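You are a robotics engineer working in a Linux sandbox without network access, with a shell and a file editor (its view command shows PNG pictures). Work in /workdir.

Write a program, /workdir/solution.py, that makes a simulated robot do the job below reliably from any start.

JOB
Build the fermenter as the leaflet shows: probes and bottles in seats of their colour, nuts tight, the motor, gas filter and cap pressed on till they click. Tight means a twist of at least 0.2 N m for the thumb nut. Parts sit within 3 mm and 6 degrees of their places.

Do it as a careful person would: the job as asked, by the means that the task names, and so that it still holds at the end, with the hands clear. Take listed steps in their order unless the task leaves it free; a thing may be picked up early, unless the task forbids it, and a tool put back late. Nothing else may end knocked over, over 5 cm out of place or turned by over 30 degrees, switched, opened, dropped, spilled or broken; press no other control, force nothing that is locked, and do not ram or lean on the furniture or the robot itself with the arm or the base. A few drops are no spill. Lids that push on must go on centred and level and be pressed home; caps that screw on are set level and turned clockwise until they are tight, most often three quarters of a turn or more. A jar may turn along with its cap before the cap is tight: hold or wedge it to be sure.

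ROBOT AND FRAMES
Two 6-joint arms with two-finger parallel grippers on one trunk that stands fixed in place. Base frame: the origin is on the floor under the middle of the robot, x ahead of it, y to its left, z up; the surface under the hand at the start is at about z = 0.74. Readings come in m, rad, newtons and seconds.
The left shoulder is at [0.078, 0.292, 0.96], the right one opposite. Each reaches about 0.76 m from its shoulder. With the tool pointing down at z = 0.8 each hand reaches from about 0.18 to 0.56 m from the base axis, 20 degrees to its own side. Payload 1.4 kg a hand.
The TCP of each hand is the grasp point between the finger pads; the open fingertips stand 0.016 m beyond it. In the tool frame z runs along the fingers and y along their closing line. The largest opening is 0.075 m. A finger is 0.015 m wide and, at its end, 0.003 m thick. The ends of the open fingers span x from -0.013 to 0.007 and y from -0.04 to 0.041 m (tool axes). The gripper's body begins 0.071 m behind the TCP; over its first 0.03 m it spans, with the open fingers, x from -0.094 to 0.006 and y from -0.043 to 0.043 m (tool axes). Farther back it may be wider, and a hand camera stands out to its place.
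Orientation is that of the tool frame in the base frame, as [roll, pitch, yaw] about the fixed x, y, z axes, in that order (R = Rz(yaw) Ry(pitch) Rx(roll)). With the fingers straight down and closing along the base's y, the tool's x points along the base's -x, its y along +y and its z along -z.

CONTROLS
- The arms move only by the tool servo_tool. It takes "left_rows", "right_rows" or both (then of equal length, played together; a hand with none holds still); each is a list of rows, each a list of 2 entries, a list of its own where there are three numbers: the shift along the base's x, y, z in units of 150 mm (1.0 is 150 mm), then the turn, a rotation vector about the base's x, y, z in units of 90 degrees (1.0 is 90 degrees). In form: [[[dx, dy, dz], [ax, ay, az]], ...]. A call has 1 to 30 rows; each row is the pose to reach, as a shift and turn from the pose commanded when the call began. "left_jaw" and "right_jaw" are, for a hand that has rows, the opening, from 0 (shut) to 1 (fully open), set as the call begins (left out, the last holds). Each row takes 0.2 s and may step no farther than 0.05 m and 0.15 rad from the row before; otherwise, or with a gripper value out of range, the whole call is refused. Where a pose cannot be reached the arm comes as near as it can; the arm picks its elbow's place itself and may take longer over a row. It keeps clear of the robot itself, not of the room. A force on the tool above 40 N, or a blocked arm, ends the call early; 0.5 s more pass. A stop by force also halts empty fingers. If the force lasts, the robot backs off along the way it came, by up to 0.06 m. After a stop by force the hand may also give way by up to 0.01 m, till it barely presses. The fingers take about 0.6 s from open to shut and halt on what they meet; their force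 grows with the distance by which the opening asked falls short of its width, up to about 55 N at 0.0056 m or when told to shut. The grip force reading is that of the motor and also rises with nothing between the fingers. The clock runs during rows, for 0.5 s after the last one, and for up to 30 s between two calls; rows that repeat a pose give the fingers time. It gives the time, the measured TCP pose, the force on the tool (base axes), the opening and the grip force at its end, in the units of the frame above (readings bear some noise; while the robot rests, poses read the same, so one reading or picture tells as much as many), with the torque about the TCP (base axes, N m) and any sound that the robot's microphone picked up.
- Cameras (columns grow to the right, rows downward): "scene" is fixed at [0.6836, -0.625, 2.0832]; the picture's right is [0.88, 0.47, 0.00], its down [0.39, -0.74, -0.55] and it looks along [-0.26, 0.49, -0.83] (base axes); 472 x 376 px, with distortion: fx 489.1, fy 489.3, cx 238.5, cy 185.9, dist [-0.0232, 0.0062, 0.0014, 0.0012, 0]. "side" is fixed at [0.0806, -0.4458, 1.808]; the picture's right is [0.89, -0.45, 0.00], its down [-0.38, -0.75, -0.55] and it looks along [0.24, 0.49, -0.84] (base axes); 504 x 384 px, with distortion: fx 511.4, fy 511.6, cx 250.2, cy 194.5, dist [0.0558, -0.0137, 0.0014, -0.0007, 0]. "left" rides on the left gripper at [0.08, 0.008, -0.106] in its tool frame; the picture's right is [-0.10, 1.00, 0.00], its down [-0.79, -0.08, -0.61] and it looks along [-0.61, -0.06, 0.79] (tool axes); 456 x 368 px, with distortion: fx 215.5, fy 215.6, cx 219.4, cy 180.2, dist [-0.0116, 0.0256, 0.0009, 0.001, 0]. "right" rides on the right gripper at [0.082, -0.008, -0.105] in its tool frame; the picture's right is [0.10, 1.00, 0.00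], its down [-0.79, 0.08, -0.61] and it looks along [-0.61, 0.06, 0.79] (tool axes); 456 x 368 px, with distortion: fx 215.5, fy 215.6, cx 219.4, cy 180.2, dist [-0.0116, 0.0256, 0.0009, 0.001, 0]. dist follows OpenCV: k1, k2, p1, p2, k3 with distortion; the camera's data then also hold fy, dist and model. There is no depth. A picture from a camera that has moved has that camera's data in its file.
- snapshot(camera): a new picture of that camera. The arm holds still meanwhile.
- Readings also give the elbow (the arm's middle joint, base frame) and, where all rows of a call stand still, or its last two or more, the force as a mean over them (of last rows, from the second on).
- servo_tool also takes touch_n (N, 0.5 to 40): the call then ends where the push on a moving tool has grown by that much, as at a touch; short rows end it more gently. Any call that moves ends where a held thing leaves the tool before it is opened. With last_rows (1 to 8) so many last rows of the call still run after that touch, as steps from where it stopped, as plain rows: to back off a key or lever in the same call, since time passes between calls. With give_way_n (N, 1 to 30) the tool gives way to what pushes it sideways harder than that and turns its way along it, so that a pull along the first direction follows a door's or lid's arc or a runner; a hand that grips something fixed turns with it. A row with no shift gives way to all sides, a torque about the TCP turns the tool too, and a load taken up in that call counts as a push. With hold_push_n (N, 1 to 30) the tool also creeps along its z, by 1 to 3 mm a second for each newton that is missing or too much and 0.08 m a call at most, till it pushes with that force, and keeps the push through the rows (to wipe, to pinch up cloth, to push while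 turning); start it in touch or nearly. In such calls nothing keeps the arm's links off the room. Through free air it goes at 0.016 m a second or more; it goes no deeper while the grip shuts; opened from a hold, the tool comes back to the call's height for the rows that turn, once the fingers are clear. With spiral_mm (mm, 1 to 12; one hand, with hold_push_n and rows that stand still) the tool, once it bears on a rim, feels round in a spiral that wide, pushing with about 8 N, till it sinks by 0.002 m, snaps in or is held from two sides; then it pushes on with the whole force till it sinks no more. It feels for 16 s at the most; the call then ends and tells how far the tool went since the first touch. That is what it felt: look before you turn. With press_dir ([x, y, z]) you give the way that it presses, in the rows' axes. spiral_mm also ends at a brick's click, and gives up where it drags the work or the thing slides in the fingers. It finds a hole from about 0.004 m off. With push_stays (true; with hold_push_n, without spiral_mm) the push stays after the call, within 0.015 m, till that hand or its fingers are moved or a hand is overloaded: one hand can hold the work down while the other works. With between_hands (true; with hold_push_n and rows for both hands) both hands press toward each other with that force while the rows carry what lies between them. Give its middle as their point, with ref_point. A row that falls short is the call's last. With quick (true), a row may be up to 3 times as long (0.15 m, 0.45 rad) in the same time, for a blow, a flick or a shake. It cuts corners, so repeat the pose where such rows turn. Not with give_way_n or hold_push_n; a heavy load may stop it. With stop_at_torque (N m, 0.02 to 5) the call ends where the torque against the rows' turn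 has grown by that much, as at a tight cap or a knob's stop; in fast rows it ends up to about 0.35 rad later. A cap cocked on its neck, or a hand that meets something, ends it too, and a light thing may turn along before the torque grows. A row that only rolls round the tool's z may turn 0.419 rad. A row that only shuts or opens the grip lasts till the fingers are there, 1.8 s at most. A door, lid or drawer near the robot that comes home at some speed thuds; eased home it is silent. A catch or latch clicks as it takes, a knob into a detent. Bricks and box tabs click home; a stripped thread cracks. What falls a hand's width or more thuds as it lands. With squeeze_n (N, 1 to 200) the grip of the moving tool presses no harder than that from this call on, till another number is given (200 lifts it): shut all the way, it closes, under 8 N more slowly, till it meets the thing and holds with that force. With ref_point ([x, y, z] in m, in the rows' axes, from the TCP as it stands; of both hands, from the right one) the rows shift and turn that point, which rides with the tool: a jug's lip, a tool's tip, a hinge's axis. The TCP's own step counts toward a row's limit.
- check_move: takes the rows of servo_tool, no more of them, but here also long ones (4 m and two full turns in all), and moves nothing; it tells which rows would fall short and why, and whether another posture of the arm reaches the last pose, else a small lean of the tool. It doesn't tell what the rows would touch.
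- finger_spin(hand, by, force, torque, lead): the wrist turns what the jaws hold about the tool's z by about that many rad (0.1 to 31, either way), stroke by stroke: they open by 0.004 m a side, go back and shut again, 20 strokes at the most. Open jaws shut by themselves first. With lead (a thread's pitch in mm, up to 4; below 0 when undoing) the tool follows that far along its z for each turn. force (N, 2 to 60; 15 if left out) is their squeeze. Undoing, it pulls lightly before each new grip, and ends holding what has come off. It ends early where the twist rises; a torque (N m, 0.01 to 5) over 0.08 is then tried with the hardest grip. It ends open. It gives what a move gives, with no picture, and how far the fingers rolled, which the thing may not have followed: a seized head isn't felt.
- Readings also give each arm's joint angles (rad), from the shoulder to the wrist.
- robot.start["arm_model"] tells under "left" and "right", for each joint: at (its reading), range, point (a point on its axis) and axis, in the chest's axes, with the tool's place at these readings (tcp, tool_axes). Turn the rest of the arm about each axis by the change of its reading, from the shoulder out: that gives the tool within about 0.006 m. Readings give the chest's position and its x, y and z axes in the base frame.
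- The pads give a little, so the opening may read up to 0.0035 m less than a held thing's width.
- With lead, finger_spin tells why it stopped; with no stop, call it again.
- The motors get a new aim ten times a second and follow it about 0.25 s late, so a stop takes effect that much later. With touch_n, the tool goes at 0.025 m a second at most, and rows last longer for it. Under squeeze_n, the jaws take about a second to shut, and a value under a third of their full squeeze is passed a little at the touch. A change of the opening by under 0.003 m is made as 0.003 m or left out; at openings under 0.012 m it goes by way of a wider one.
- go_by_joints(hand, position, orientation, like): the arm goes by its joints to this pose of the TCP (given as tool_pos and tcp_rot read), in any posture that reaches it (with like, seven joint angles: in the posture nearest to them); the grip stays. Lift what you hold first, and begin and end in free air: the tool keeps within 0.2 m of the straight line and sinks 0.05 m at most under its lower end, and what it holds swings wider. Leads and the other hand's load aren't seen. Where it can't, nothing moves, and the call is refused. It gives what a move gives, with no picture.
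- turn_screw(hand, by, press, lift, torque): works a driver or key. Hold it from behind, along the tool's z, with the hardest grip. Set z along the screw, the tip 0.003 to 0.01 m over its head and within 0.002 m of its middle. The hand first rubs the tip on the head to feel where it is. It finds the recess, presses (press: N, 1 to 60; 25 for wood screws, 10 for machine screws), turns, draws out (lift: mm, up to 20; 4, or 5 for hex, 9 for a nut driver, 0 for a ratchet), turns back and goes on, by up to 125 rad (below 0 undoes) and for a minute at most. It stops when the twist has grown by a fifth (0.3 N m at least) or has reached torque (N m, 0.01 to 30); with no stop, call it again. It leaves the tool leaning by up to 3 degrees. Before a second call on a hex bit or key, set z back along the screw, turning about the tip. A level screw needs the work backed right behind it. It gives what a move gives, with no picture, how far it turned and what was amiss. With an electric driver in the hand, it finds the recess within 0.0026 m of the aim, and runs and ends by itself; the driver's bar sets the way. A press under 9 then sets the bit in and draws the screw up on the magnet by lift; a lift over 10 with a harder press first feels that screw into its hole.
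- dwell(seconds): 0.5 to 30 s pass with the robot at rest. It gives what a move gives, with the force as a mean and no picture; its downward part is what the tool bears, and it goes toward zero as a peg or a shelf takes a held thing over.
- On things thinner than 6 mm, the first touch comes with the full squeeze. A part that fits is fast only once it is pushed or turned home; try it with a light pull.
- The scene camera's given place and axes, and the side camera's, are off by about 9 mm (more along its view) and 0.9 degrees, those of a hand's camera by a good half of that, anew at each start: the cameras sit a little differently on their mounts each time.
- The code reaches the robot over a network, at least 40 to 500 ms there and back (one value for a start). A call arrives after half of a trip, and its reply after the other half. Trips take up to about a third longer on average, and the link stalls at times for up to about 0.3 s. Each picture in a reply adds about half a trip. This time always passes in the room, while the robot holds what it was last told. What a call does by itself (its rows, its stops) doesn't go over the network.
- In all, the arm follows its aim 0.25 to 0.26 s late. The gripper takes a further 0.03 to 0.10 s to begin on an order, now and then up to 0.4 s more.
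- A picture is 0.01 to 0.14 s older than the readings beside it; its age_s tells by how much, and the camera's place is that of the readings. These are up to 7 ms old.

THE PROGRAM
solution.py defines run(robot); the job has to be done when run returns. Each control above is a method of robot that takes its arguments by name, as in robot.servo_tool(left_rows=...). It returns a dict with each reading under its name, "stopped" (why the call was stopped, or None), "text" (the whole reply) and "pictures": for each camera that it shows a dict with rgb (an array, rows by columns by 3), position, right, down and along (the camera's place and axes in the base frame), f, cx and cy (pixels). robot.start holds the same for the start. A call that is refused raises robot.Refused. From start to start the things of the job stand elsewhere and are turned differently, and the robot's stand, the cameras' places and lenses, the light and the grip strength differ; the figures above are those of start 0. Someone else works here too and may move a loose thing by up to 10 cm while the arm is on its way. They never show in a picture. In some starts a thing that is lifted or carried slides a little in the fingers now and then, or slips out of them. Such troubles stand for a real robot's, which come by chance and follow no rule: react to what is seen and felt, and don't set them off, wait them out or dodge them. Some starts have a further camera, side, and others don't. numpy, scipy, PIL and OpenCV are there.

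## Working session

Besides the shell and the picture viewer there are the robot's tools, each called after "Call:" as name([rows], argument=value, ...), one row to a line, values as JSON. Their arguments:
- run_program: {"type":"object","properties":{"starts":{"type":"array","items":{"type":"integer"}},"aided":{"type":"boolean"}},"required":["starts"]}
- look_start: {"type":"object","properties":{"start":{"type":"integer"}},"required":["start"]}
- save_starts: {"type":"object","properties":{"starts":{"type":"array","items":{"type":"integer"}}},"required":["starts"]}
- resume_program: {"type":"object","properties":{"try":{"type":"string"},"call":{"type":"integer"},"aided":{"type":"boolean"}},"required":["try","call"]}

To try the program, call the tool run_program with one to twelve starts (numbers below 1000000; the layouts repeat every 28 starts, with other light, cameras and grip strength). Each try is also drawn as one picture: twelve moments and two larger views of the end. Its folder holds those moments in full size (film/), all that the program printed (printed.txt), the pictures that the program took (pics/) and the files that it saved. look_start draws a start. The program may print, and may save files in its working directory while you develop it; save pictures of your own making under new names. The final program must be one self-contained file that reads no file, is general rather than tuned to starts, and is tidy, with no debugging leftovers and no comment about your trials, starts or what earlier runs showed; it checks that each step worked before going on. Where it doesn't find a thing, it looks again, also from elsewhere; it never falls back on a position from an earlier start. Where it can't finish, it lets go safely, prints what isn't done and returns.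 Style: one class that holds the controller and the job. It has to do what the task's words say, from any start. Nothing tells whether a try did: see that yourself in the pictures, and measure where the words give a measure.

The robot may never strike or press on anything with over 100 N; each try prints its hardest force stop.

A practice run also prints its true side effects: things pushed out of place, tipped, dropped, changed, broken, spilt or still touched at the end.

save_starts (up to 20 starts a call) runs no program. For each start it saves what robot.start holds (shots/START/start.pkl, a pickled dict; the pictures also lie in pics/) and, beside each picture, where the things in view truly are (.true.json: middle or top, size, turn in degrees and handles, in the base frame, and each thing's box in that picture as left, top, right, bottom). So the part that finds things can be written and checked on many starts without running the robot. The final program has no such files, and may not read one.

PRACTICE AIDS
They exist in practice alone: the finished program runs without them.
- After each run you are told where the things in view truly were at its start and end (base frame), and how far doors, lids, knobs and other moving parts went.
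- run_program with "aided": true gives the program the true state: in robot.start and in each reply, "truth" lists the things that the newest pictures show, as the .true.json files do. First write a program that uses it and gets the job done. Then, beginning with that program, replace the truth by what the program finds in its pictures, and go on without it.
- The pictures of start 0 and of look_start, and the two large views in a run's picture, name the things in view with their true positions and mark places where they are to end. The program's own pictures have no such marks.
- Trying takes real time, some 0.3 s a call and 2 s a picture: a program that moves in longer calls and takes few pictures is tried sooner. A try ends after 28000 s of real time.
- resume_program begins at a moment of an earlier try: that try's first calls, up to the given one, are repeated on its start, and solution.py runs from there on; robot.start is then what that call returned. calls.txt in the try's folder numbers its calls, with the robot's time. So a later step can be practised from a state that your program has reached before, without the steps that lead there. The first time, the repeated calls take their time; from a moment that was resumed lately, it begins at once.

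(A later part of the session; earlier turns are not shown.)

Call:
run_program(starts=[2,7,8,9,15,16,17,18,21,27,33,38], aided=true)

```text
start 2: the program ran to its end; ended at 9 s after 5 calls; force stops 0; side effects: none; picture: runs/020_start2/film.png
truly, at the start (base frame, m): culture vessel middle [0.487, 0.347, 0.792], turned 0.0 degrees; baffle cage middle [0.62, 0.384, 0.784], turned -89.0 degrees; sealing ring middle [0.324, 0.268, 0.748], turned -91.0 degrees; fermenter head middle [0.43, 0.539, 0.755], turned -99.0 degrees; stirrer middle [0.608, -0.188, 0.812], turned 63.0 degrees; blue acidity probe middle [0.531, -0.288, 0.83], turned -90.0 degrees; yellow temperature probe middle [0.531, -0.198, 0.83], turned -90.0 degrees; black sampling tube middle [0.531, -0.378, 0.823], turned -90.0 degrees; green gas tube middle [0.531, -0.243, 0.827], turned -90.0 degrees; red condenser middle [0.531, -0.333, 0.886], turned -90.0 degrees; acid bottle middle [0.291, -0.305, 0.778], turned 18.0 degrees; alkali bottle middle [0.323, -0.151, 0.778], turned -174.0 degrees; inoculum vial middle [0.453, -0.158, 0.772], turned 44.0 degrees; thumb nut middle [0.358, -0.338, 0.749], turned 178.0 degrees; thumb nut middle [0.605, -0.327, 0.749], turned -30.0 degrees; thumb nut middle [0.275, -0.018, 0.749], turned -116.0 degrees
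truly, at the end (base frame, m): culture vessel middle [0.487, 0.347, 0.792], turned 0.0 degrees; baffle cage middle [0.62, 0.384, 0.784], turned -89.0 degrees; sealing ring middle [0.324, 0.268, 0.748], turned -91.0 degrees; fermenter head middle [0.43, 0.539, 0.755], turned -99.0 degrees; stirrer middle [0.608, -0.188, 0.812], turned 63.0 degrees; blue acidity probe middle [0.531, -0.288, 0.83], turned -90.0 degrees; yellow temperature probe middle [0.531, -0.198, 0.83], turned -90.0 degrees; black sampling tube middle [0.531, -0.378, 0.823], turned -90.0 degrees; green gas tube middle [0.531, -0.243, 0.827], turned -90.0 degrees; red condenser middle [0.531, -0.333, 0.886], turned -90.0 degrees; acid bottle middle [0.291, -0.305, 0.778], turned 18.0 degrees; alkali bottle middle [0.323, -0.151, 0.778], turned -174.0 degrees; inoculum vial middle [0.453, -0.158, 0.772], turned 44.0 degrees; thumb nut middle [0.358, -0.338, 0.749], turned 178.0 degrees; thumb nut middle [0.605, -0.327, 0.749], turned -30.0 degrees; thumb nut middle [0.275, -0.018, 0.749], turned -116.0 degrees

start 7: the program ran to its end; ended at 8 s after 5 calls; force stops 0; side effects: none; picture: runs/020_start7/film.png
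truly, at the start (base frame, m): culture vessel middle [0.539, 0.449, 0.792], turned -122.0 degrees; baffle cage middle [0.653, 0.65, 0.784], turned 149.0 degrees; sealing ring middle [0.353, 0.476, 0.748], turned -104.0 degrees; fermenter head middle [0.347, 0.749, 0.755], turned -71.0 degrees; stirrer middle [0.409, 0.016, 0.812], turned 19.0 degrees; blue acidity probe middle [0.531, -0.138, 0.83], turned -90.0 degrees; yellow temperature probe middle [0.531, -0.048, 0.83], turned -90.0 degrees; black sampling tube middle [0.531, -0.228, 0.823], turned -90.0 degrees; green gas tube middle [0.531, -0.093, 0.827], turned -90.0 degrees; red condenser middle [0.531, -0.183, 0.886], turned -90.0 degrees; acid bottle middle [0.45, -0.214, 0.778], turned 146.0 degrees; alkali bottle middle [0.629, -0.229, 0.778], turned -144.0 degrees; inoculum vial middle [0.325, -0.037, 0.772], turned -61.0 degrees; thumb nut middle [0.26, 0.215, 0.749], turned -177.0 degrees; thumb nut middle [0.576, -0.116, 0.749], turned -50.0 degrees; thumb nut middle [0.305, -0.285, 0.749], turned -178.0 degrees
truly, at the end (base frame, m): culture vessel middle [0.539, 0.449, 0.792], turned -122.0 degrees; baffle cage middle [0.653, 0.65, 0.784], turned 149.0 degrees; sealing ring middle [0.353, 0.476, 0.748], turned -104.0 degrees; fermenter head middle [0.347, 0.749, 0.755], turned -71.0 degrees; stirrer middle [0.409, 0.016, 0.812], turned 19.0 degrees; blue acidity probe middle [0.531, -0.138, 0.83], turned -90.0 degrees; yellow temperature probe middle [0.531, -0.048, 0.83], turned -90.0 degrees; black sampling tube middle [0.531, -0.228, 0.823], turned -90.0 degrees; green gas tube middle [0.531, -0.093, 0.827], turned -90.0 degrees; red condenser middle [0.531, -0.183, 0.886], turned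 -90.0 degrees; acid bottle middle [0.45, -0.214, 0.778], turned 146.0 degrees; alkali bottle middle [0.629, -0.229, 0.778], turned -144.0 degrees; inoculum vial middle [0.325, -0.037, 0.772], turned -61.0 degrees; thumb nut middle [0.26, 0.215, 0.749], turned -177.0 degrees; thumb nut middle [0.576, -0.116, 0.749], turned -50.0 degrees; thumb nut middle [0.305, -0.285, 0.749], turned -178.0 degrees

start 8: the program ran to its end; ended at 8 s after 5 calls; force stops 0; side effects: none; picture: runs/020_start8/film.png
truly, at the start (base frame, m): culture vessel middle [0.43, 0.337, 0.792], turned -66.0 degrees; baffle cage middle [0.467, 0.523, 0.784], turned 173.0 degrees; sealing ring middle [0.217, 0.345, 0.748], turned -95.0 degrees; fermenter head middle [0.261, 0.605, 0.755], turned -66.0 degrees; stirrer middle [0.273, -0.127, 0.812], turned 148.0 degrees; blue acidity probe middle [0.431, -0.238, 0.83], turned -90.0 degrees; yellow temperature probe middle [0.431, -0.148, 0.83], turned -90.0 degrees; black sampling tube middle [0.431, -0.328, 0.823], turned -90.0 degrees; green gas tube middle [0.431, -0.193, 0.827], turned -90.0 degrees; red condenser middle [0.431, -0.283, 0.886], turned -90.0 degrees; acid bottle middle [0.261, -0.298, 0.758], turned 109.0 degrees; alkali bottle middle [0.213, -0.384, 0.778], turned 62.0 degrees; inoculum vial middle [0.314, -0.197, 0.772], turned 27.0 degrees; thumb nut middle [0.186, 0.128, 0.749], turned -25.0 degrees; thumb nut middle [0.347, -0.13, 0.749], turned 47.0 degrees; thumb nut middle [0.336, -0.254, 0.749], turned -156.0 degrees
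truly, at the end (base frame, m): culture vessel middle [0.43, 0.337, 0.792], turned -66.0 degrees; baffle cage middle [0.467, 0.523, 0.784], turned 173.0 degrees; sealing ring middle [0.217, 0.345, 0.748], turned -95.0 degrees; fermenter head middle [0.261, 0.605, 0.755], turned -66.0 degrees; stirrer middle [0.273, -0.127, 0.812], turned 148.0 degrees; blue acidity probe middle [0.431, -0.238, 0.83], turned -90.0 degrees; yellow temperature probe middle [0.431, -0.148, 0.83], turned -90.0 degrees; black sampling tube middle [0.431, -0.328, 0.823], turned -90.0 degrees; green gas tube middle [0.431, -0.193, 0.827], turned -90.0 degrees; red condenser middle [0.431, -0.283, 0.886], turned -90.0 degrees; acid bottle middle [0.261, -0.298, 0.758], turned 109.0 degrees; alkali bottle middle [0.213, -0.384, 0.778], turned 62.0 degrees; inoculum vial middle [0.314, -0.197, 0.772], turned 27.0 degrees; thumb nut middle [0.186, 0.128, 0.749], turned -25.0 degrees; thumb nut middle [0.347, -0.13, 0.749], turned 47.0 degrees; thumb nut middle [0.336, -0.254, 0.749], turned -156.0 degrees

start 9: the program ran to its end; ended at 9 s after 5 calls; force stops 0; side effects: none; picture: runs/020_start9/film.png
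truly, at the start (base frame, m): culture vessel middle [0.496, 0.329, 0.792], turned 16.0 degrees; baffle cage middle [0.555, 0.518, 0.784], turned -86.0 degrees; sealing ring middle [0.276, 0.329, 0.748], turned -90.0 degrees; fermenter head middle [0.313, 0.489, 0.755], turned 178.0 degrees; stirrer middle [0.57, 0.019, 0.812], turned 46.0 degrees; blue acidity probe middle [0.481, -0.238, 0.83], turned -90.0 degrees; yellow temperature probe middle [0.481, -0.148, 0.83], turned -90.0 degrees; black sampling tube middle [0.481, -0.328, 0.823], turned -90.0 degrees; green gas tube middle [0.481, -0.193, 0.827], turned -90.0 degrees; red condenser middle [0.481, -0.283, 0.886], turned -90.0 degrees; acid bottle middle [0.332, -0.292, 0.778], turned 76.0 degrees; alkali bottle middle [0.398, -0.322, 0.778], turned 12.0 degrees; inoculum vial middle [0.512, -0.024, 0.772], turned -57.0 degrees; thumb nut middle [0.231, -0.288, 0.749], turned -115.0 degrees; thumb nut middle [0.372, -0.173, 0.749], turned -63.0 degrees; thumb nut middle [0.258, -0.154, 0.749], turned -72.0 degrees
truly, at the end (base frame, m): culture vessel middle [0.496, 0.329, 0.792], turned 16.0 degrees; baffle cage middle [0.555, 0.518, 0.784], turned -86.0 degrees; sealing ring middle [0.276, 0.329, 0.748], turned -90.0 degrees; fermenter head middle [0.313, 0.489, 0.755], turned 178.0 degrees; stirrer middle [0.57, 0.019, 0.812], turned 46.0 degrees; blue acidity probe middle [0.481, -0.238, 0.83], turned -90.0 degrees; yellow temperature probe middle [0.481, -0.148, 0.83], turned -90.0 degrees; black sampling tube middle [0.481, -0.328, 0.823], turned -90.0 degrees; green gas tube middle [0.481, -0.193, 0.827], turned -90.0 degrees; red condenser middle [0.481, -0.283, 0.886], turned -90.0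 degrees; acid bottle middle [0.332, -0.292, 0.778], turned 76.0 degrees; alkali bottle middle [0.398, -0.322, 0.778], turned 12.0 degrees; inoculum vial middle [0.512, -0.024, 0.772], turned -57.0 degrees; thumb nut middle [0.231, -0.288, 0.749], turned -115.0 degrees; thumb nut middle [0.372, -0.173, 0.749], turned -63.0 degrees; thumb nut middle [0.258, -0.154, 0.749], turned -72.0 degrees

start 15: the program ran to its end; ended at 8 s after 5 calls; force stops 0; side effects: none; picture: runs/020_start15/film.png
truly, at the start (base frame, m): culture vessel middle [0.415, 0.245, 0.792], turned 18.0 degrees; baffle cage middle [0.497, 0.409, 0.784], turned -170.0 degrees; sealing ring middle [0.223, 0.227, 0.748], turned -92.0 degrees; fermenter head middle [0.248, 0.479, 0.755], turned 81.0 degrees; stirrer middle [0.212, -0.188, 0.756], turned 53.0 degrees; blue acidity probe middle [0.431, -0.338, 0.83], turned -90.0 degrees; yellow temperature probe middle [0.431, -0.248, 0.83], turned -90.0 degrees; black sampling tube middle [0.431, -0.428, 0.823], turned -90.0 degrees; green gas tube middle [0.431, -0.293, 0.827], turned -90.0 degrees; red condenser middle [0.431, -0.383, 0.886], turned -90.0 degrees; acid bottle middle [0.349, -0.214, 0.778], turned -85.0 degrees; alkali bottle middle [0.481, -0.509, 0.778], turned -91.0 degrees; inoculum vial middle [0.512, -0.032, 0.772], turned 146.0 degrees; thumb nut middle [0.321, -0.353, 0.749], turned -128.0 degrees; thumb nut middle [0.174, -0.275, 0.749], turned -42.0 degrees; thumb nut middle [0.282, -0.238, 0.749], turned 18.0 degrees
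truly, at the end (base frame, m): culture vessel middle [0.415, 0.245, 0.792], turned 18.0 degrees; baffle cage middle [0.497, 0.409, 0.784], turned -170.0 degrees; sealing ring middle [0.223, 0.227, 0.748], turned -92.0 degrees; fermenter head middle [0.248, 0.479, 0.755], turned 81.0 degrees; stirrer middle [0.212, -0.188, 0.756], turned 53.0 degrees; blue acidity probe middle [0.431, -0.338, 0.83], turned -90.0 degrees; yellow temperature probe middle [0.431, -0.248, 0.83], turned -90.0 degrees; black sampling tube middle [0.431, -0.428, 0.823], turned -90.0 degrees; green gas tube middle [0.431, -0.293, 0.827], turned -90.0 degrees; red condenser middle [0.431, -0.383, 0.886], turned -90.0 degrees; acid bottle middle [0.349, -0.214, 0.778], turned -85.0 degrees; alkali bottle middle [0.481, -0.509, 0.778], turned -91.0 degrees; inoculum vial middle [0.512, -0.032, 0.772], turned 146.0 degrees; thumb nut middle [0.321, -0.353, 0.749], turned -128.0 degrees; thumb nut middle [0.174, -0.275, 0.749], turned -42.0 degrees; thumb nut middle [0.282, -0.238, 0.749], turned 18.0 degrees

start 16: the program ran to its end; ended at 10 s after 5 calls; force stops 0; side effects: none; picture: runs/020_start16/film.png
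truly, at the start (base frame, m): culture vessel middle [0.523, 0.4, 0.792], turned 6.0 degrees; baffle cage middle [0.538, 0.59, 0.784], turned 121.0 degrees; sealing ring middle [0.336, 0.369, 0.748], turned -86.0 degrees; fermenter head middle [0.327, 0.538, 0.755], turned 177.0 degrees; stirrer middle [0.578, 0.09, 0.812], turned 120.0 degrees; blue acidity probe middle [0.531, -0.188, 0.83], turned -90.0 degrees; yellow temperature probe middle [0.531, -0.098, 0.83], turned -90.0 degrees; black sampling tube middle [0.531, -0.278, 0.823], turned -90.0 degrees; green gas tube middle [0.531, -0.143, 0.827], turned -90.0 degrees; red condenser middle [0.531, -0.233, 0.886], turned -90.0 degrees; acid bottle middle [0.579, -0.373, 0.778], turned -110.0 degrees; alkali bottle middle [0.277, -0.143, 0.778], turned 73.0 degrees; inoculum vial middle [0.371, -0.201, 0.772], turned -70.0 degrees; thumb nut middle [0.643, -0.089, 0.749], turned 14.0 degrees; thumb nut middle [0.287, 0.046, 0.749], turned 74.0 degrees; thumb nut middle [0.419, -0.344, 0.749], turned 127.0 degrees
truly, at the end (base frame, m): culture vessel middle [0.523, 0.4, 0.792], turned 6.0 degrees; baffle cage middle [0.538, 0.59, 0.784], turned 121.0 degrees; sealing ring middle [0.336, 0.369, 0.748], turned -86.0 degrees; fermenter head middle [0.327, 0.538, 0.755], turned 177.0 degrees; stirrer middle [0.578, 0.09, 0.812], turned 120.0 degrees; blue acidity probe middle [0.531, -0.188, 0.83], turned -90.0 degrees; yellow temperature probe middle [0.531, -0.098, 0.83], turned -90.0 degrees; black sampling tube middle [0.531, -0.278, 0.823], turned -90.0 degrees; green gas tube middle [0.531, -0.143, 0.827], turned -90.0 degrees; red condenser middle [0.531, -0.233, 0.886], turned -90.0 degrees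; acid bottle middle [0.579, -0.373, 0.778], turned -110.0 degrees; alkali bottle middle [0.277, -0.143, 0.778], turned 73.0 degrees; inoculum vial middle [0.371, -0.201, 0.772], turned -70.0 degrees; thumb nut middle [0.643, -0.089, 0.749], turned 14.0 degrees; thumb nut middle [0.287, 0.046, 0.749], turned 74.0 degrees; thumb nut middle [0.419, -0.344, 0.749], turned 127.0 degrees

start 17: the program ran to its end; ended at 9 s after 5 calls; force stops 0; side effects: none; picture: runs/020_start17/film.png
truly, at the start (base frame, m): culture vessel middle [0.557, 0.312, 0.792], turned 176.0 degrees; baffle cage middle [0.673, 0.505, 0.784], turned -37.0 degrees; sealing ring middle [0.391, 0.329, 0.748], turned -167.0 degrees; fermenter head middle [0.393, 0.535, 0.755], turned 157.0 degrees; stirrer middle [0.661, -0.255, 0.812], turned 122.0 degrees; blue acidity probe middle [0.531, -0.238, 0.83], turned -90.0 degrees; yellow temperature probe middle [0.531, -0.148, 0.83], turned -90.0 degrees; black sampling tube middle [0.531, -0.328, 0.823], turned -90.0 degrees; green gas tube middle [0.531, -0.193, 0.827], turned -90.0 degrees; red condenser middle [0.531, -0.283, 0.886], turned -90.0 degrees; acid bottle middle [0.286, 0.039, 0.778], turned -160.0 degrees; alkali bottle middle [0.265, -0.364, 0.778], turned -83.0 degrees; inoculum vial middle [0.367, -0.084, 0.772], turned 3.0 degrees; thumb nut middle [0.437, -0.282, 0.749], turned 125.0 degrees; thumb nut middle [0.288, -0.272, 0.749], turned 110.0 degrees; thumb nut middle [0.27, -0.11, 0.749], turned -159.0 degrees
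truly, at the end (base frame, m): culture vessel middle [0.557, 0.312, 0.792], turned 176.0 degrees; baffle cage middle [0.673, 0.505, 0.784], turned -37.0 degrees; sealing ring middle [0.391, 0.329, 0.748], turned -167.0 degrees; fermenter head middle [0.393, 0.535, 0.755], turned 157.0 degrees; stirrer middle [0.661, -0.255, 0.812], turned 122.0 degrees; blue acidity probe middle [0.531, -0.238, 0.83], turned -90.0 degrees; yellow temperature probe middle [0.531, -0.148, 0.83], turned -90.0 degrees; black sampling tube middle [0.531, -0.328, 0.823], turned -90.0 degrees; green gas tube middle [0.531, -0.193, 0.827], turned -90.0 degrees; red condenser middle [0.531, -0.283, 0.886], turned -90.0 degrees; acid bottle middle [0.286, 0.039, 0.778], turned -160.0 degrees; alkali bottle middle [0.265, -0.364, 0.778], turned -83.0 degrees; inoculum vial middle [0.367, -0.084, 0.772], turned 3.0 degrees; thumb nut middle [0.437, -0.282, 0.749], turned 125.0 degrees; thumb nut middle [0.288, -0.272, 0.749], turned 110.0 degrees; thumb nut middle [0.27, -0.11, 0.749], turned -159.0 degrees

start 18: the program ran to its end; ended at 12 s after 6 calls; force stops 0; side effects: none; picture: runs/020_start18/film.png
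truly, at the start (base frame, m): culture vessel middle [0.433, 0.468, 0.792], turned 164.0 degrees; baffle cage middle [0.449, 0.639, 0.784], turned -174.0 degrees; sealing ring middle [0.23, 0.431, 0.748], turned -85.0 degrees; fermenter head middle [0.238, 0.628, 0.755], turned -171.0 degrees; stirrer middle [0.488, 0.113, 0.812], turned 130.0 degrees; blue acidity probe middle [0.431, -0.138, 0.83], turned -90.0 degrees; yellow temperature probe middle [0.431, -0.048, 0.83], turned -90.0 degrees; black sampling tube middle [0.431, -0.228, 0.823], turned -90.0 degrees; green gas tube middle [0.431, -0.093, 0.827], turned -90.0 degrees; red condenser middle [0.431, -0.183, 0.886], turned -90.0 degrees; acid bottle middle [0.287, -0.062, 0.778], turned 45.0 degrees; alkali bottle middle [0.489, -0.027, 0.778], turned 31.0 degrees; inoculum vial middle [0.195, 0.072, 0.772], turned -17.0 degrees; thumb nut middle [0.195, 0.209, 0.749], turned 75.0 degrees; thumb nut middle [0.352, -0.07, 0.749], turned -110.0 degrees; thumb nut middle [0.179, -0.087, 0.749], turned 59.0 degrees
truly, at the end (base frame, m): culture vessel middle [0.433, 0.468, 0.792], turned 164.0 degrees; baffle cage middle [0.449, 0.639, 0.784], turned -174.0 degrees; sealing ring middle [0.23, 0.431, 0.748], turned -85.0 degrees; fermenter head middle [0.238, 0.628, 0.755], turned -171.0 degrees; stirrer middle [0.488, 0.113, 0.812], turned 130.0 degrees; blue acidity probe middle [0.431, -0.138, 0.83], turned -90.0 degrees; yellow temperature probe middle [0.431, -0.048, 0.83], turned -90.0 degrees; black sampling tube middle [0.431, -0.228, 0.823], turned -90.0 degrees; green gas tube middle [0.431, -0.093, 0.827], turned -90.0 degrees; red condenser middle [0.431, -0.183, 0.886], turned -90.0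 degrees; acid bottle middle [0.287, -0.062, 0.778], turned 45.0 degrees; alkali bottle middle [0.489, -0.027, 0.778], turned 31.0 degrees; inoculum vial middle [0.195, 0.072, 0.772], turned -17.0 degrees; thumb nut middle [0.195, 0.209, 0.749], turned 75.0 degrees; thumb nut middle [0.352, -0.07, 0.749], turned -110.0 degrees; thumb nut middle [0.179, -0.087, 0.749], turned 59.0 degrees

start 21: the program ran to its end; ended at 8 s after 5 calls; force stops 0; side effects: none; picture: runs/020_start21/film.png
truly, at the start (base frame, m): culture vessel middle [0.56, 0.271, 0.792], turned -170.0 degrees; baffle cage middle [0.601, 0.467, 0.784], turned 52.0 degrees; sealing ring middle [0.353, 0.274, 0.748], turned -88.0 degrees; fermenter head middle [0.329, 0.455, 0.755], turned 173.0 degrees; stirrer middle [0.659, -0.251, 0.812], turned 122.0 degrees; blue acidity probe middle [0.531, -0.288, 0.83], turned -90.0 degrees; yellow temperature probe middle [0.531, -0.198, 0.83], turned -90.0 degrees; black sampling tube middle [0.531, -0.378, 0.823], turned -90.0 degrees; green gas tube middle [0.531, -0.243, 0.827], turned -90.0 degrees; red condenser middle [0.531, -0.333, 0.886], turned -90.0 degrees; acid bottle middle [0.416, -0.282, 0.778], turned 63.0 degrees; alkali bottle middle [0.323, -0.346, 0.778], turned 172.0 degrees; inoculum vial middle [0.384, -0.13, 0.772], turned 37.0 degrees; thumb nut middle [0.441, -0.167, 0.749], turned -58.0 degrees; thumb nut middle [0.418, -0.449, 0.749], turned -6.0 degrees; thumb nut middle [0.353, -0.477, 0.749], turned 69.0 degrees
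truly, at the end (base frame, m): culture vessel middle [0.56, 0.271, 0.792], turned -170.0 degrees; baffle cage middle [0.601, 0.467, 0.784], turned 52.0 degrees; sealing ring middle [0.353, 0.274, 0.748], turned -88.0 degrees; fermenter head middle [0.329, 0.455, 0.755], turned 173.0 degrees; stirrer middle [0.659, -0.251, 0.812], turned 122.0 degrees; blue acidity probe middle [0.531, -0.288, 0.83], turned -90.0 degrees; yellow temperature probe middle [0.531, -0.198, 0.83], turned -90.0 degrees; black sampling tube middle [0.531, -0.378, 0.823], turned -90.0 degrees; green gas tube middle [0.531, -0.243, 0.827], turned -90.0 degrees; red condenser middle [0.531, -0.333, 0.886], turned -90.0 degrees; acid bottle middle [0.416, -0.282, 0.778], turned 63.0 degrees; alkali bottle middle [0.323, -0.346, 0.778], turned 172.0 degrees; inoculum vial middle [0.384, -0.13, 0.772], turned 37.0 degrees; thumb nut middle [0.441, -0.167, 0.749], turned -58.0 degrees; thumb nut middle [0.418, -0.449, 0.749], turned -6.0 degrees; thumb nut middle [0.353, -0.477, 0.749], turned 69.0 degrees

start 27: the program ran to its end; ended at 8 s after 5 calls; force stops 0; side effects: none; picture: runs/020_start27/film.png
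truly, at the start (base frame, m): culture vessel middle [0.474, 0.375, 0.792], turned 167.0 degrees; baffle cage middle [0.458, 0.646, 0.784], turned 73.0 degrees; sealing ring middle [0.285, 0.407, 0.748], turned -105.0 degrees; fermenter head middle [0.244, 0.606, 0.755], turned 104.0 degrees; stirrer middle [0.499, -0.052, 0.812], turned -142.0 degrees; blue acidity probe middle [0.431, -0.188, 0.83], turned -90.0 degrees; yellow temperature probe middle [0.431, -0.098, 0.83], turned -90.0 degrees; black sampling tube middle [0.431, -0.278, 0.823], turned -90.0 degrees; green gas tube middle [0.431, -0.143, 0.827], turned -90.0 degrees; red condenser middle [0.431, -0.233, 0.886], turned -90.0 degrees; acid bottle middle [0.3, -0.106, 0.778], turned -97.0 degrees; alkali bottle middle [0.226, -0.327, 0.778], turned 76.0 degrees; inoculum vial middle [0.323, -0.277, 0.772], turned -83.0 degrees; thumb nut middle [0.334, -0.048, 0.749], turned 143.0 degrees; thumb nut middle [0.176, 0.092, 0.749], turned -102.0 degrees; thumb nut middle [0.235, -0.091, 0.749], turned 170.0 degrees
truly, at the end (base frame, m): culture vessel middle [0.474, 0.375, 0.792], turned 167.0 degrees; baffle cage middle [0.458, 0.646, 0.784], turned 73.0 degrees; sealing ring middle [0.285, 0.407, 0.748], turned -105.0 degrees; fermenter head middle [0.244, 0.606, 0.755], turned 104.0 degrees; stirrer middle [0.499, -0.052, 0.812], turned -142.0 degrees; blue acidity probe middle [0.431, -0.188, 0.83], turned -90.0 degrees; yellow temperature probe middle [0.431, -0.098, 0.83], turned -90.0 degrees; black sampling tube middle [0.431, -0.278, 0.823], turned -90.0 degrees; green gas tube middle [0.431, -0.143, 0.827], turned -90.0 degrees; red condenser middle [0.431, -0.233, 0.886], turned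 -90.0 degrees; acid bottle middle [0.3, -0.106, 0.778], turned -97.0 degrees; alkali bottle middle [0.226, -0.327, 0.778], turned 76.0 degrees; inoculum vial middle [0.323, -0.277, 0.772], turned -83.0 degrees; thumb nut middle [0.334, -0.048, 0.749], turned 143.0 degrees; thumb nut middle [0.176, 0.092, 0.749], turned -102.0 degrees; thumb nut middle [0.235, -0.091, 0.749], turned 170.0 degrees

start 33: the program ran to its end; ended at 8 s after 5 calls; force stops 0; side effects: none; picture: runs/020_start33/film.png
truly, at the start (base frame, m): culture vessel middle [0.454, 0.294, 0.792], turned -85.0 degrees; baffle cage middle [0.612, 0.344, 0.784], turned 141.0 degrees; sealing ring middle [0.259, 0.324, 0.748], turned -95.0 degrees; fermenter head middle [0.278, 0.523, 0.755], turned -127.0 degrees; stirrer middle [0.512, -0.381, 0.812], turned -19.0 degrees; blue acidity probe middle [0.431, -0.288, 0.83], turned -90.0 degrees; yellow temperature probe middle [0.431, -0.198, 0.83], turned -90.0 degrees; black sampling tube middle [0.431, -0.378, 0.823], turned -90.0 degrees; green gas tube middle [0.431, -0.243, 0.827], turned -90.0 degrees; red condenser middle [0.431, -0.333, 0.886], turned -90.0 degrees; acid bottle middle [0.257, -0.13, 0.778], turned 4.0 degrees; alkali bottle middle [0.572, -0.317, 0.778], turned 139.0 degrees; inoculum vial middle [0.367, -0.386, 0.772], turned 7.0 degrees; thumb nut middle [0.508, -0.26, 0.749], turned -148.0 degrees; thumb nut middle [0.352, -0.186, 0.749], turned 4.0 degrees; thumb nut middle [0.33, -0.26, 0.749], turned 178.0 degrees
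truly, at the end (base frame, m): culture vessel middle [0.454, 0.294, 0.792], turned -85.0 degrees; baffle cage middle [0.612, 0.344, 0.784], turned 141.0 degrees; sealing ring middle [0.259, 0.324, 0.748], turned -95.0 degrees; fermenter head middle [0.278, 0.523, 0.755], turned -127.0 degrees; stirrer middle [0.512, -0.381, 0.812], turned -19.0 degrees; blue acidity probe middle [0.431, -0.288, 0.83], turned -90.0 degrees; yellow temperature probe middle [0.431, -0.198, 0.83], turned -90.0 degrees; black sampling tube middle [0.431, -0.378, 0.823], turned -90.0 degrees; green gas tube middle [0.431, -0.243, 0.827], turned -90.0 degrees; red condenser middle [0.431, -0.333, 0.886], turned -90.0 degrees; acid bottle middle [0.257, -0.13, 0.778], turned 4.0 degrees; alkali bottle middle [0.572, -0.317, 0.778], turned 139.0 degrees; inoculum vial middle [0.367, -0.386, 0.772], turned 7.0 degrees; thumb nut middle [0.508, -0.26, 0.749], turned -148.0 degrees; thumb nut middle [0.352, -0.186, 0.749], turned 4.0 degrees; thumb nut middle [0.33, -0.26, 0.749], turned 178.0 degrees

start 38: the program ran to its end; ended at 10 s after 5 calls; force stops 0; side effects: none; picture: runs/020_start38/film.png
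truly, at the start (base frame, m): culture vessel middle [0.442, 0.272, 0.792], turned -83.0 degrees; baffle cage middle [0.596, 0.396, 0.784], turned 153.0 degrees; sealing ring middle [0.265, 0.298, 0.748], turned -93.0 degrees; fermenter head middle [0.356, 0.519, 0.755], turned -80.0 degrees; stirrer middle [0.358, -0.499, 0.812], turned -28.0 degrees; blue acidity probe middle [0.481, -0.288, 0.83], turned -90.0 degrees; yellow temperature probe middle [0.481, -0.198, 0.83], turned -90.0 degrees; black sampling tube middle [0.481, -0.378, 0.823], turned -90.0 degrees; green gas tube middle [0.481, -0.243, 0.827], turned -90.0 degrees; red condenser middle [0.481, -0.333, 0.886], turned -90.0 degrees; acid bottle middle [0.341, -0.214, 0.778], turned 100.0 degrees; alkali bottle middle [0.644, -0.437, 0.778], turned 168.0 degrees; inoculum vial middle [0.247, -0.415, 0.772], turned 105.0 degrees; thumb nut middle [0.265, -0.356, 0.749], turned -3.0 degrees; thumb nut middle [0.252, -0.059, 0.749], turned 156.0 degrees; thumb nut middle [0.34, -0.282, 0.749], turned -150.0 degrees
truly, at the end (base frame, m): culture vessel middle [0.442, 0.272, 0.792], turned -83.0 degrees; baffle cage middle [0.596, 0.396, 0.784], turned 153.0 degrees; sealing ring middle [0.265, 0.298, 0.748], turned -93.0 degrees; fermenter head middle [0.356, 0.519, 0.755], turned -80.0 degrees; stirrer middle [0.358, -0.499, 0.812], turned -28.0 degrees; blue acidity probe middle [0.481, -0.288, 0.83], turned -90.0 degrees; yellow temperature probe middle [0.481, -0.198, 0.83], turned -90.0 degrees; black sampling tube middle [0.481, -0.378, 0.823], turned -90.0 degrees; green gas tube middle [0.481, -0.243, 0.827], turned -90.0 degrees; red condenser middle [0.481, -0.333, 0.886], turned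 -90.0 degrees; acid bottle middle [0.341, -0.214, 0.778], turned 100.0 degrees; alkali bottle middle [0.644, -0.437, 0.778], turned 168.0 degrees; inoculum vial middle [0.247, -0.415, 0.772], turned 105.0 degrees; thumb nut middle [0.265, -0.356, 0.749], turned -3.0 degrees; thumb nut middle [0.252, -0.059, 0.749], turned 156.0 degrees; thumb nut middle [0.34, -0.282, 0.749], turned -150.0 degrees
```

```bash
cd /workdir && ls runs | tail -15 && cat runs/020_start2/log.txt | head -50 && cat runs/020_start2/printed.txt | tail -30
```

```text
019_start6
019_start8
019_start9
020_start15
020_start16
020_start17
020_start18
020_start2
020_start21
020_start27
020_start33
020_start38
020_start7
020_start8
020_start9
[2 p0 5s c1]  cross r [ 220. -560. 1040.] tilt 17 hd -57 err [ 0.5  0.2 -0.1]
[4 p0 8s c1]  cross l [244.5  98.9 996.7] tilt 32 hd 3 err [-0.4  0.6  0.2]
[5 p1 8s c1] look l 
[5 p1 8s c1] EXC Traceback (most recent call last):
  File "solution.py", line 1988, in run
    s=Builder(Spy(robot)); s.build()
                           ~~~~~~~^^
  File "solution.py", line 1911, in build
    self.prepare()
    ~~~~~~~~~~~~^^
  File "solution.py", line 1952, in <lambda>
    if old: setattr(Builder,name,lambda s,*a,**k:g(old,s,*a,**k))
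                                                 ~^^^^^^^^^^^^^^
  File "solution.py", line 2002, in _
    r=old(s,*a)
  File "solution.py", line 1881, in prepare
    self.calibrate(arm)
    ~~~~~~~~~~~~~~^^^^^
  File "solution.py", line 1236, in calibrate
    view = self.look(arm)
  File "solution.py", line 1952, in <lambda>
    if old: setattr(Builder,name,lambda s,*a,**k:g(old,s,*a,**k))
                                                 ~^^^^^^^^^^^^^^
  File "solution.py", line 1961, in _
    try: return old(s,arm,*a,**k)
                ~~~^^^^^^^^^^^^^^
  File "solution.py", line 1000, in look
    self.read(reply)
    ~~~~~~~~~^^^^^^^
  File "solution.py", line 943, in read
    tool = pose(reading["tool_pos"], Rotation.from_euler("xyz", reading["tcp_rot"]).as_matrix())
                ~~~~~~~^^^^^^^^^^^^
KeyError: 'tool_pos'

[5 p1 8s c1] END mem 128
```

```bash
cd /workdir && wc -l src/*.py dev.py dev2.py cfg.py
```

```text
    21 src/a_head.py
   160 src/b_math.py
    29 src/c_paints.py
   407 src/d_vision.py
   231 src/e_parts.py
   160 src/f_state.py
   171 src/g_motion.py
   181 src/h_search.py
   560 src/i_job.py
    70 dev.py
    81 dev2.py
    25 cfg.py
  2096 total
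```

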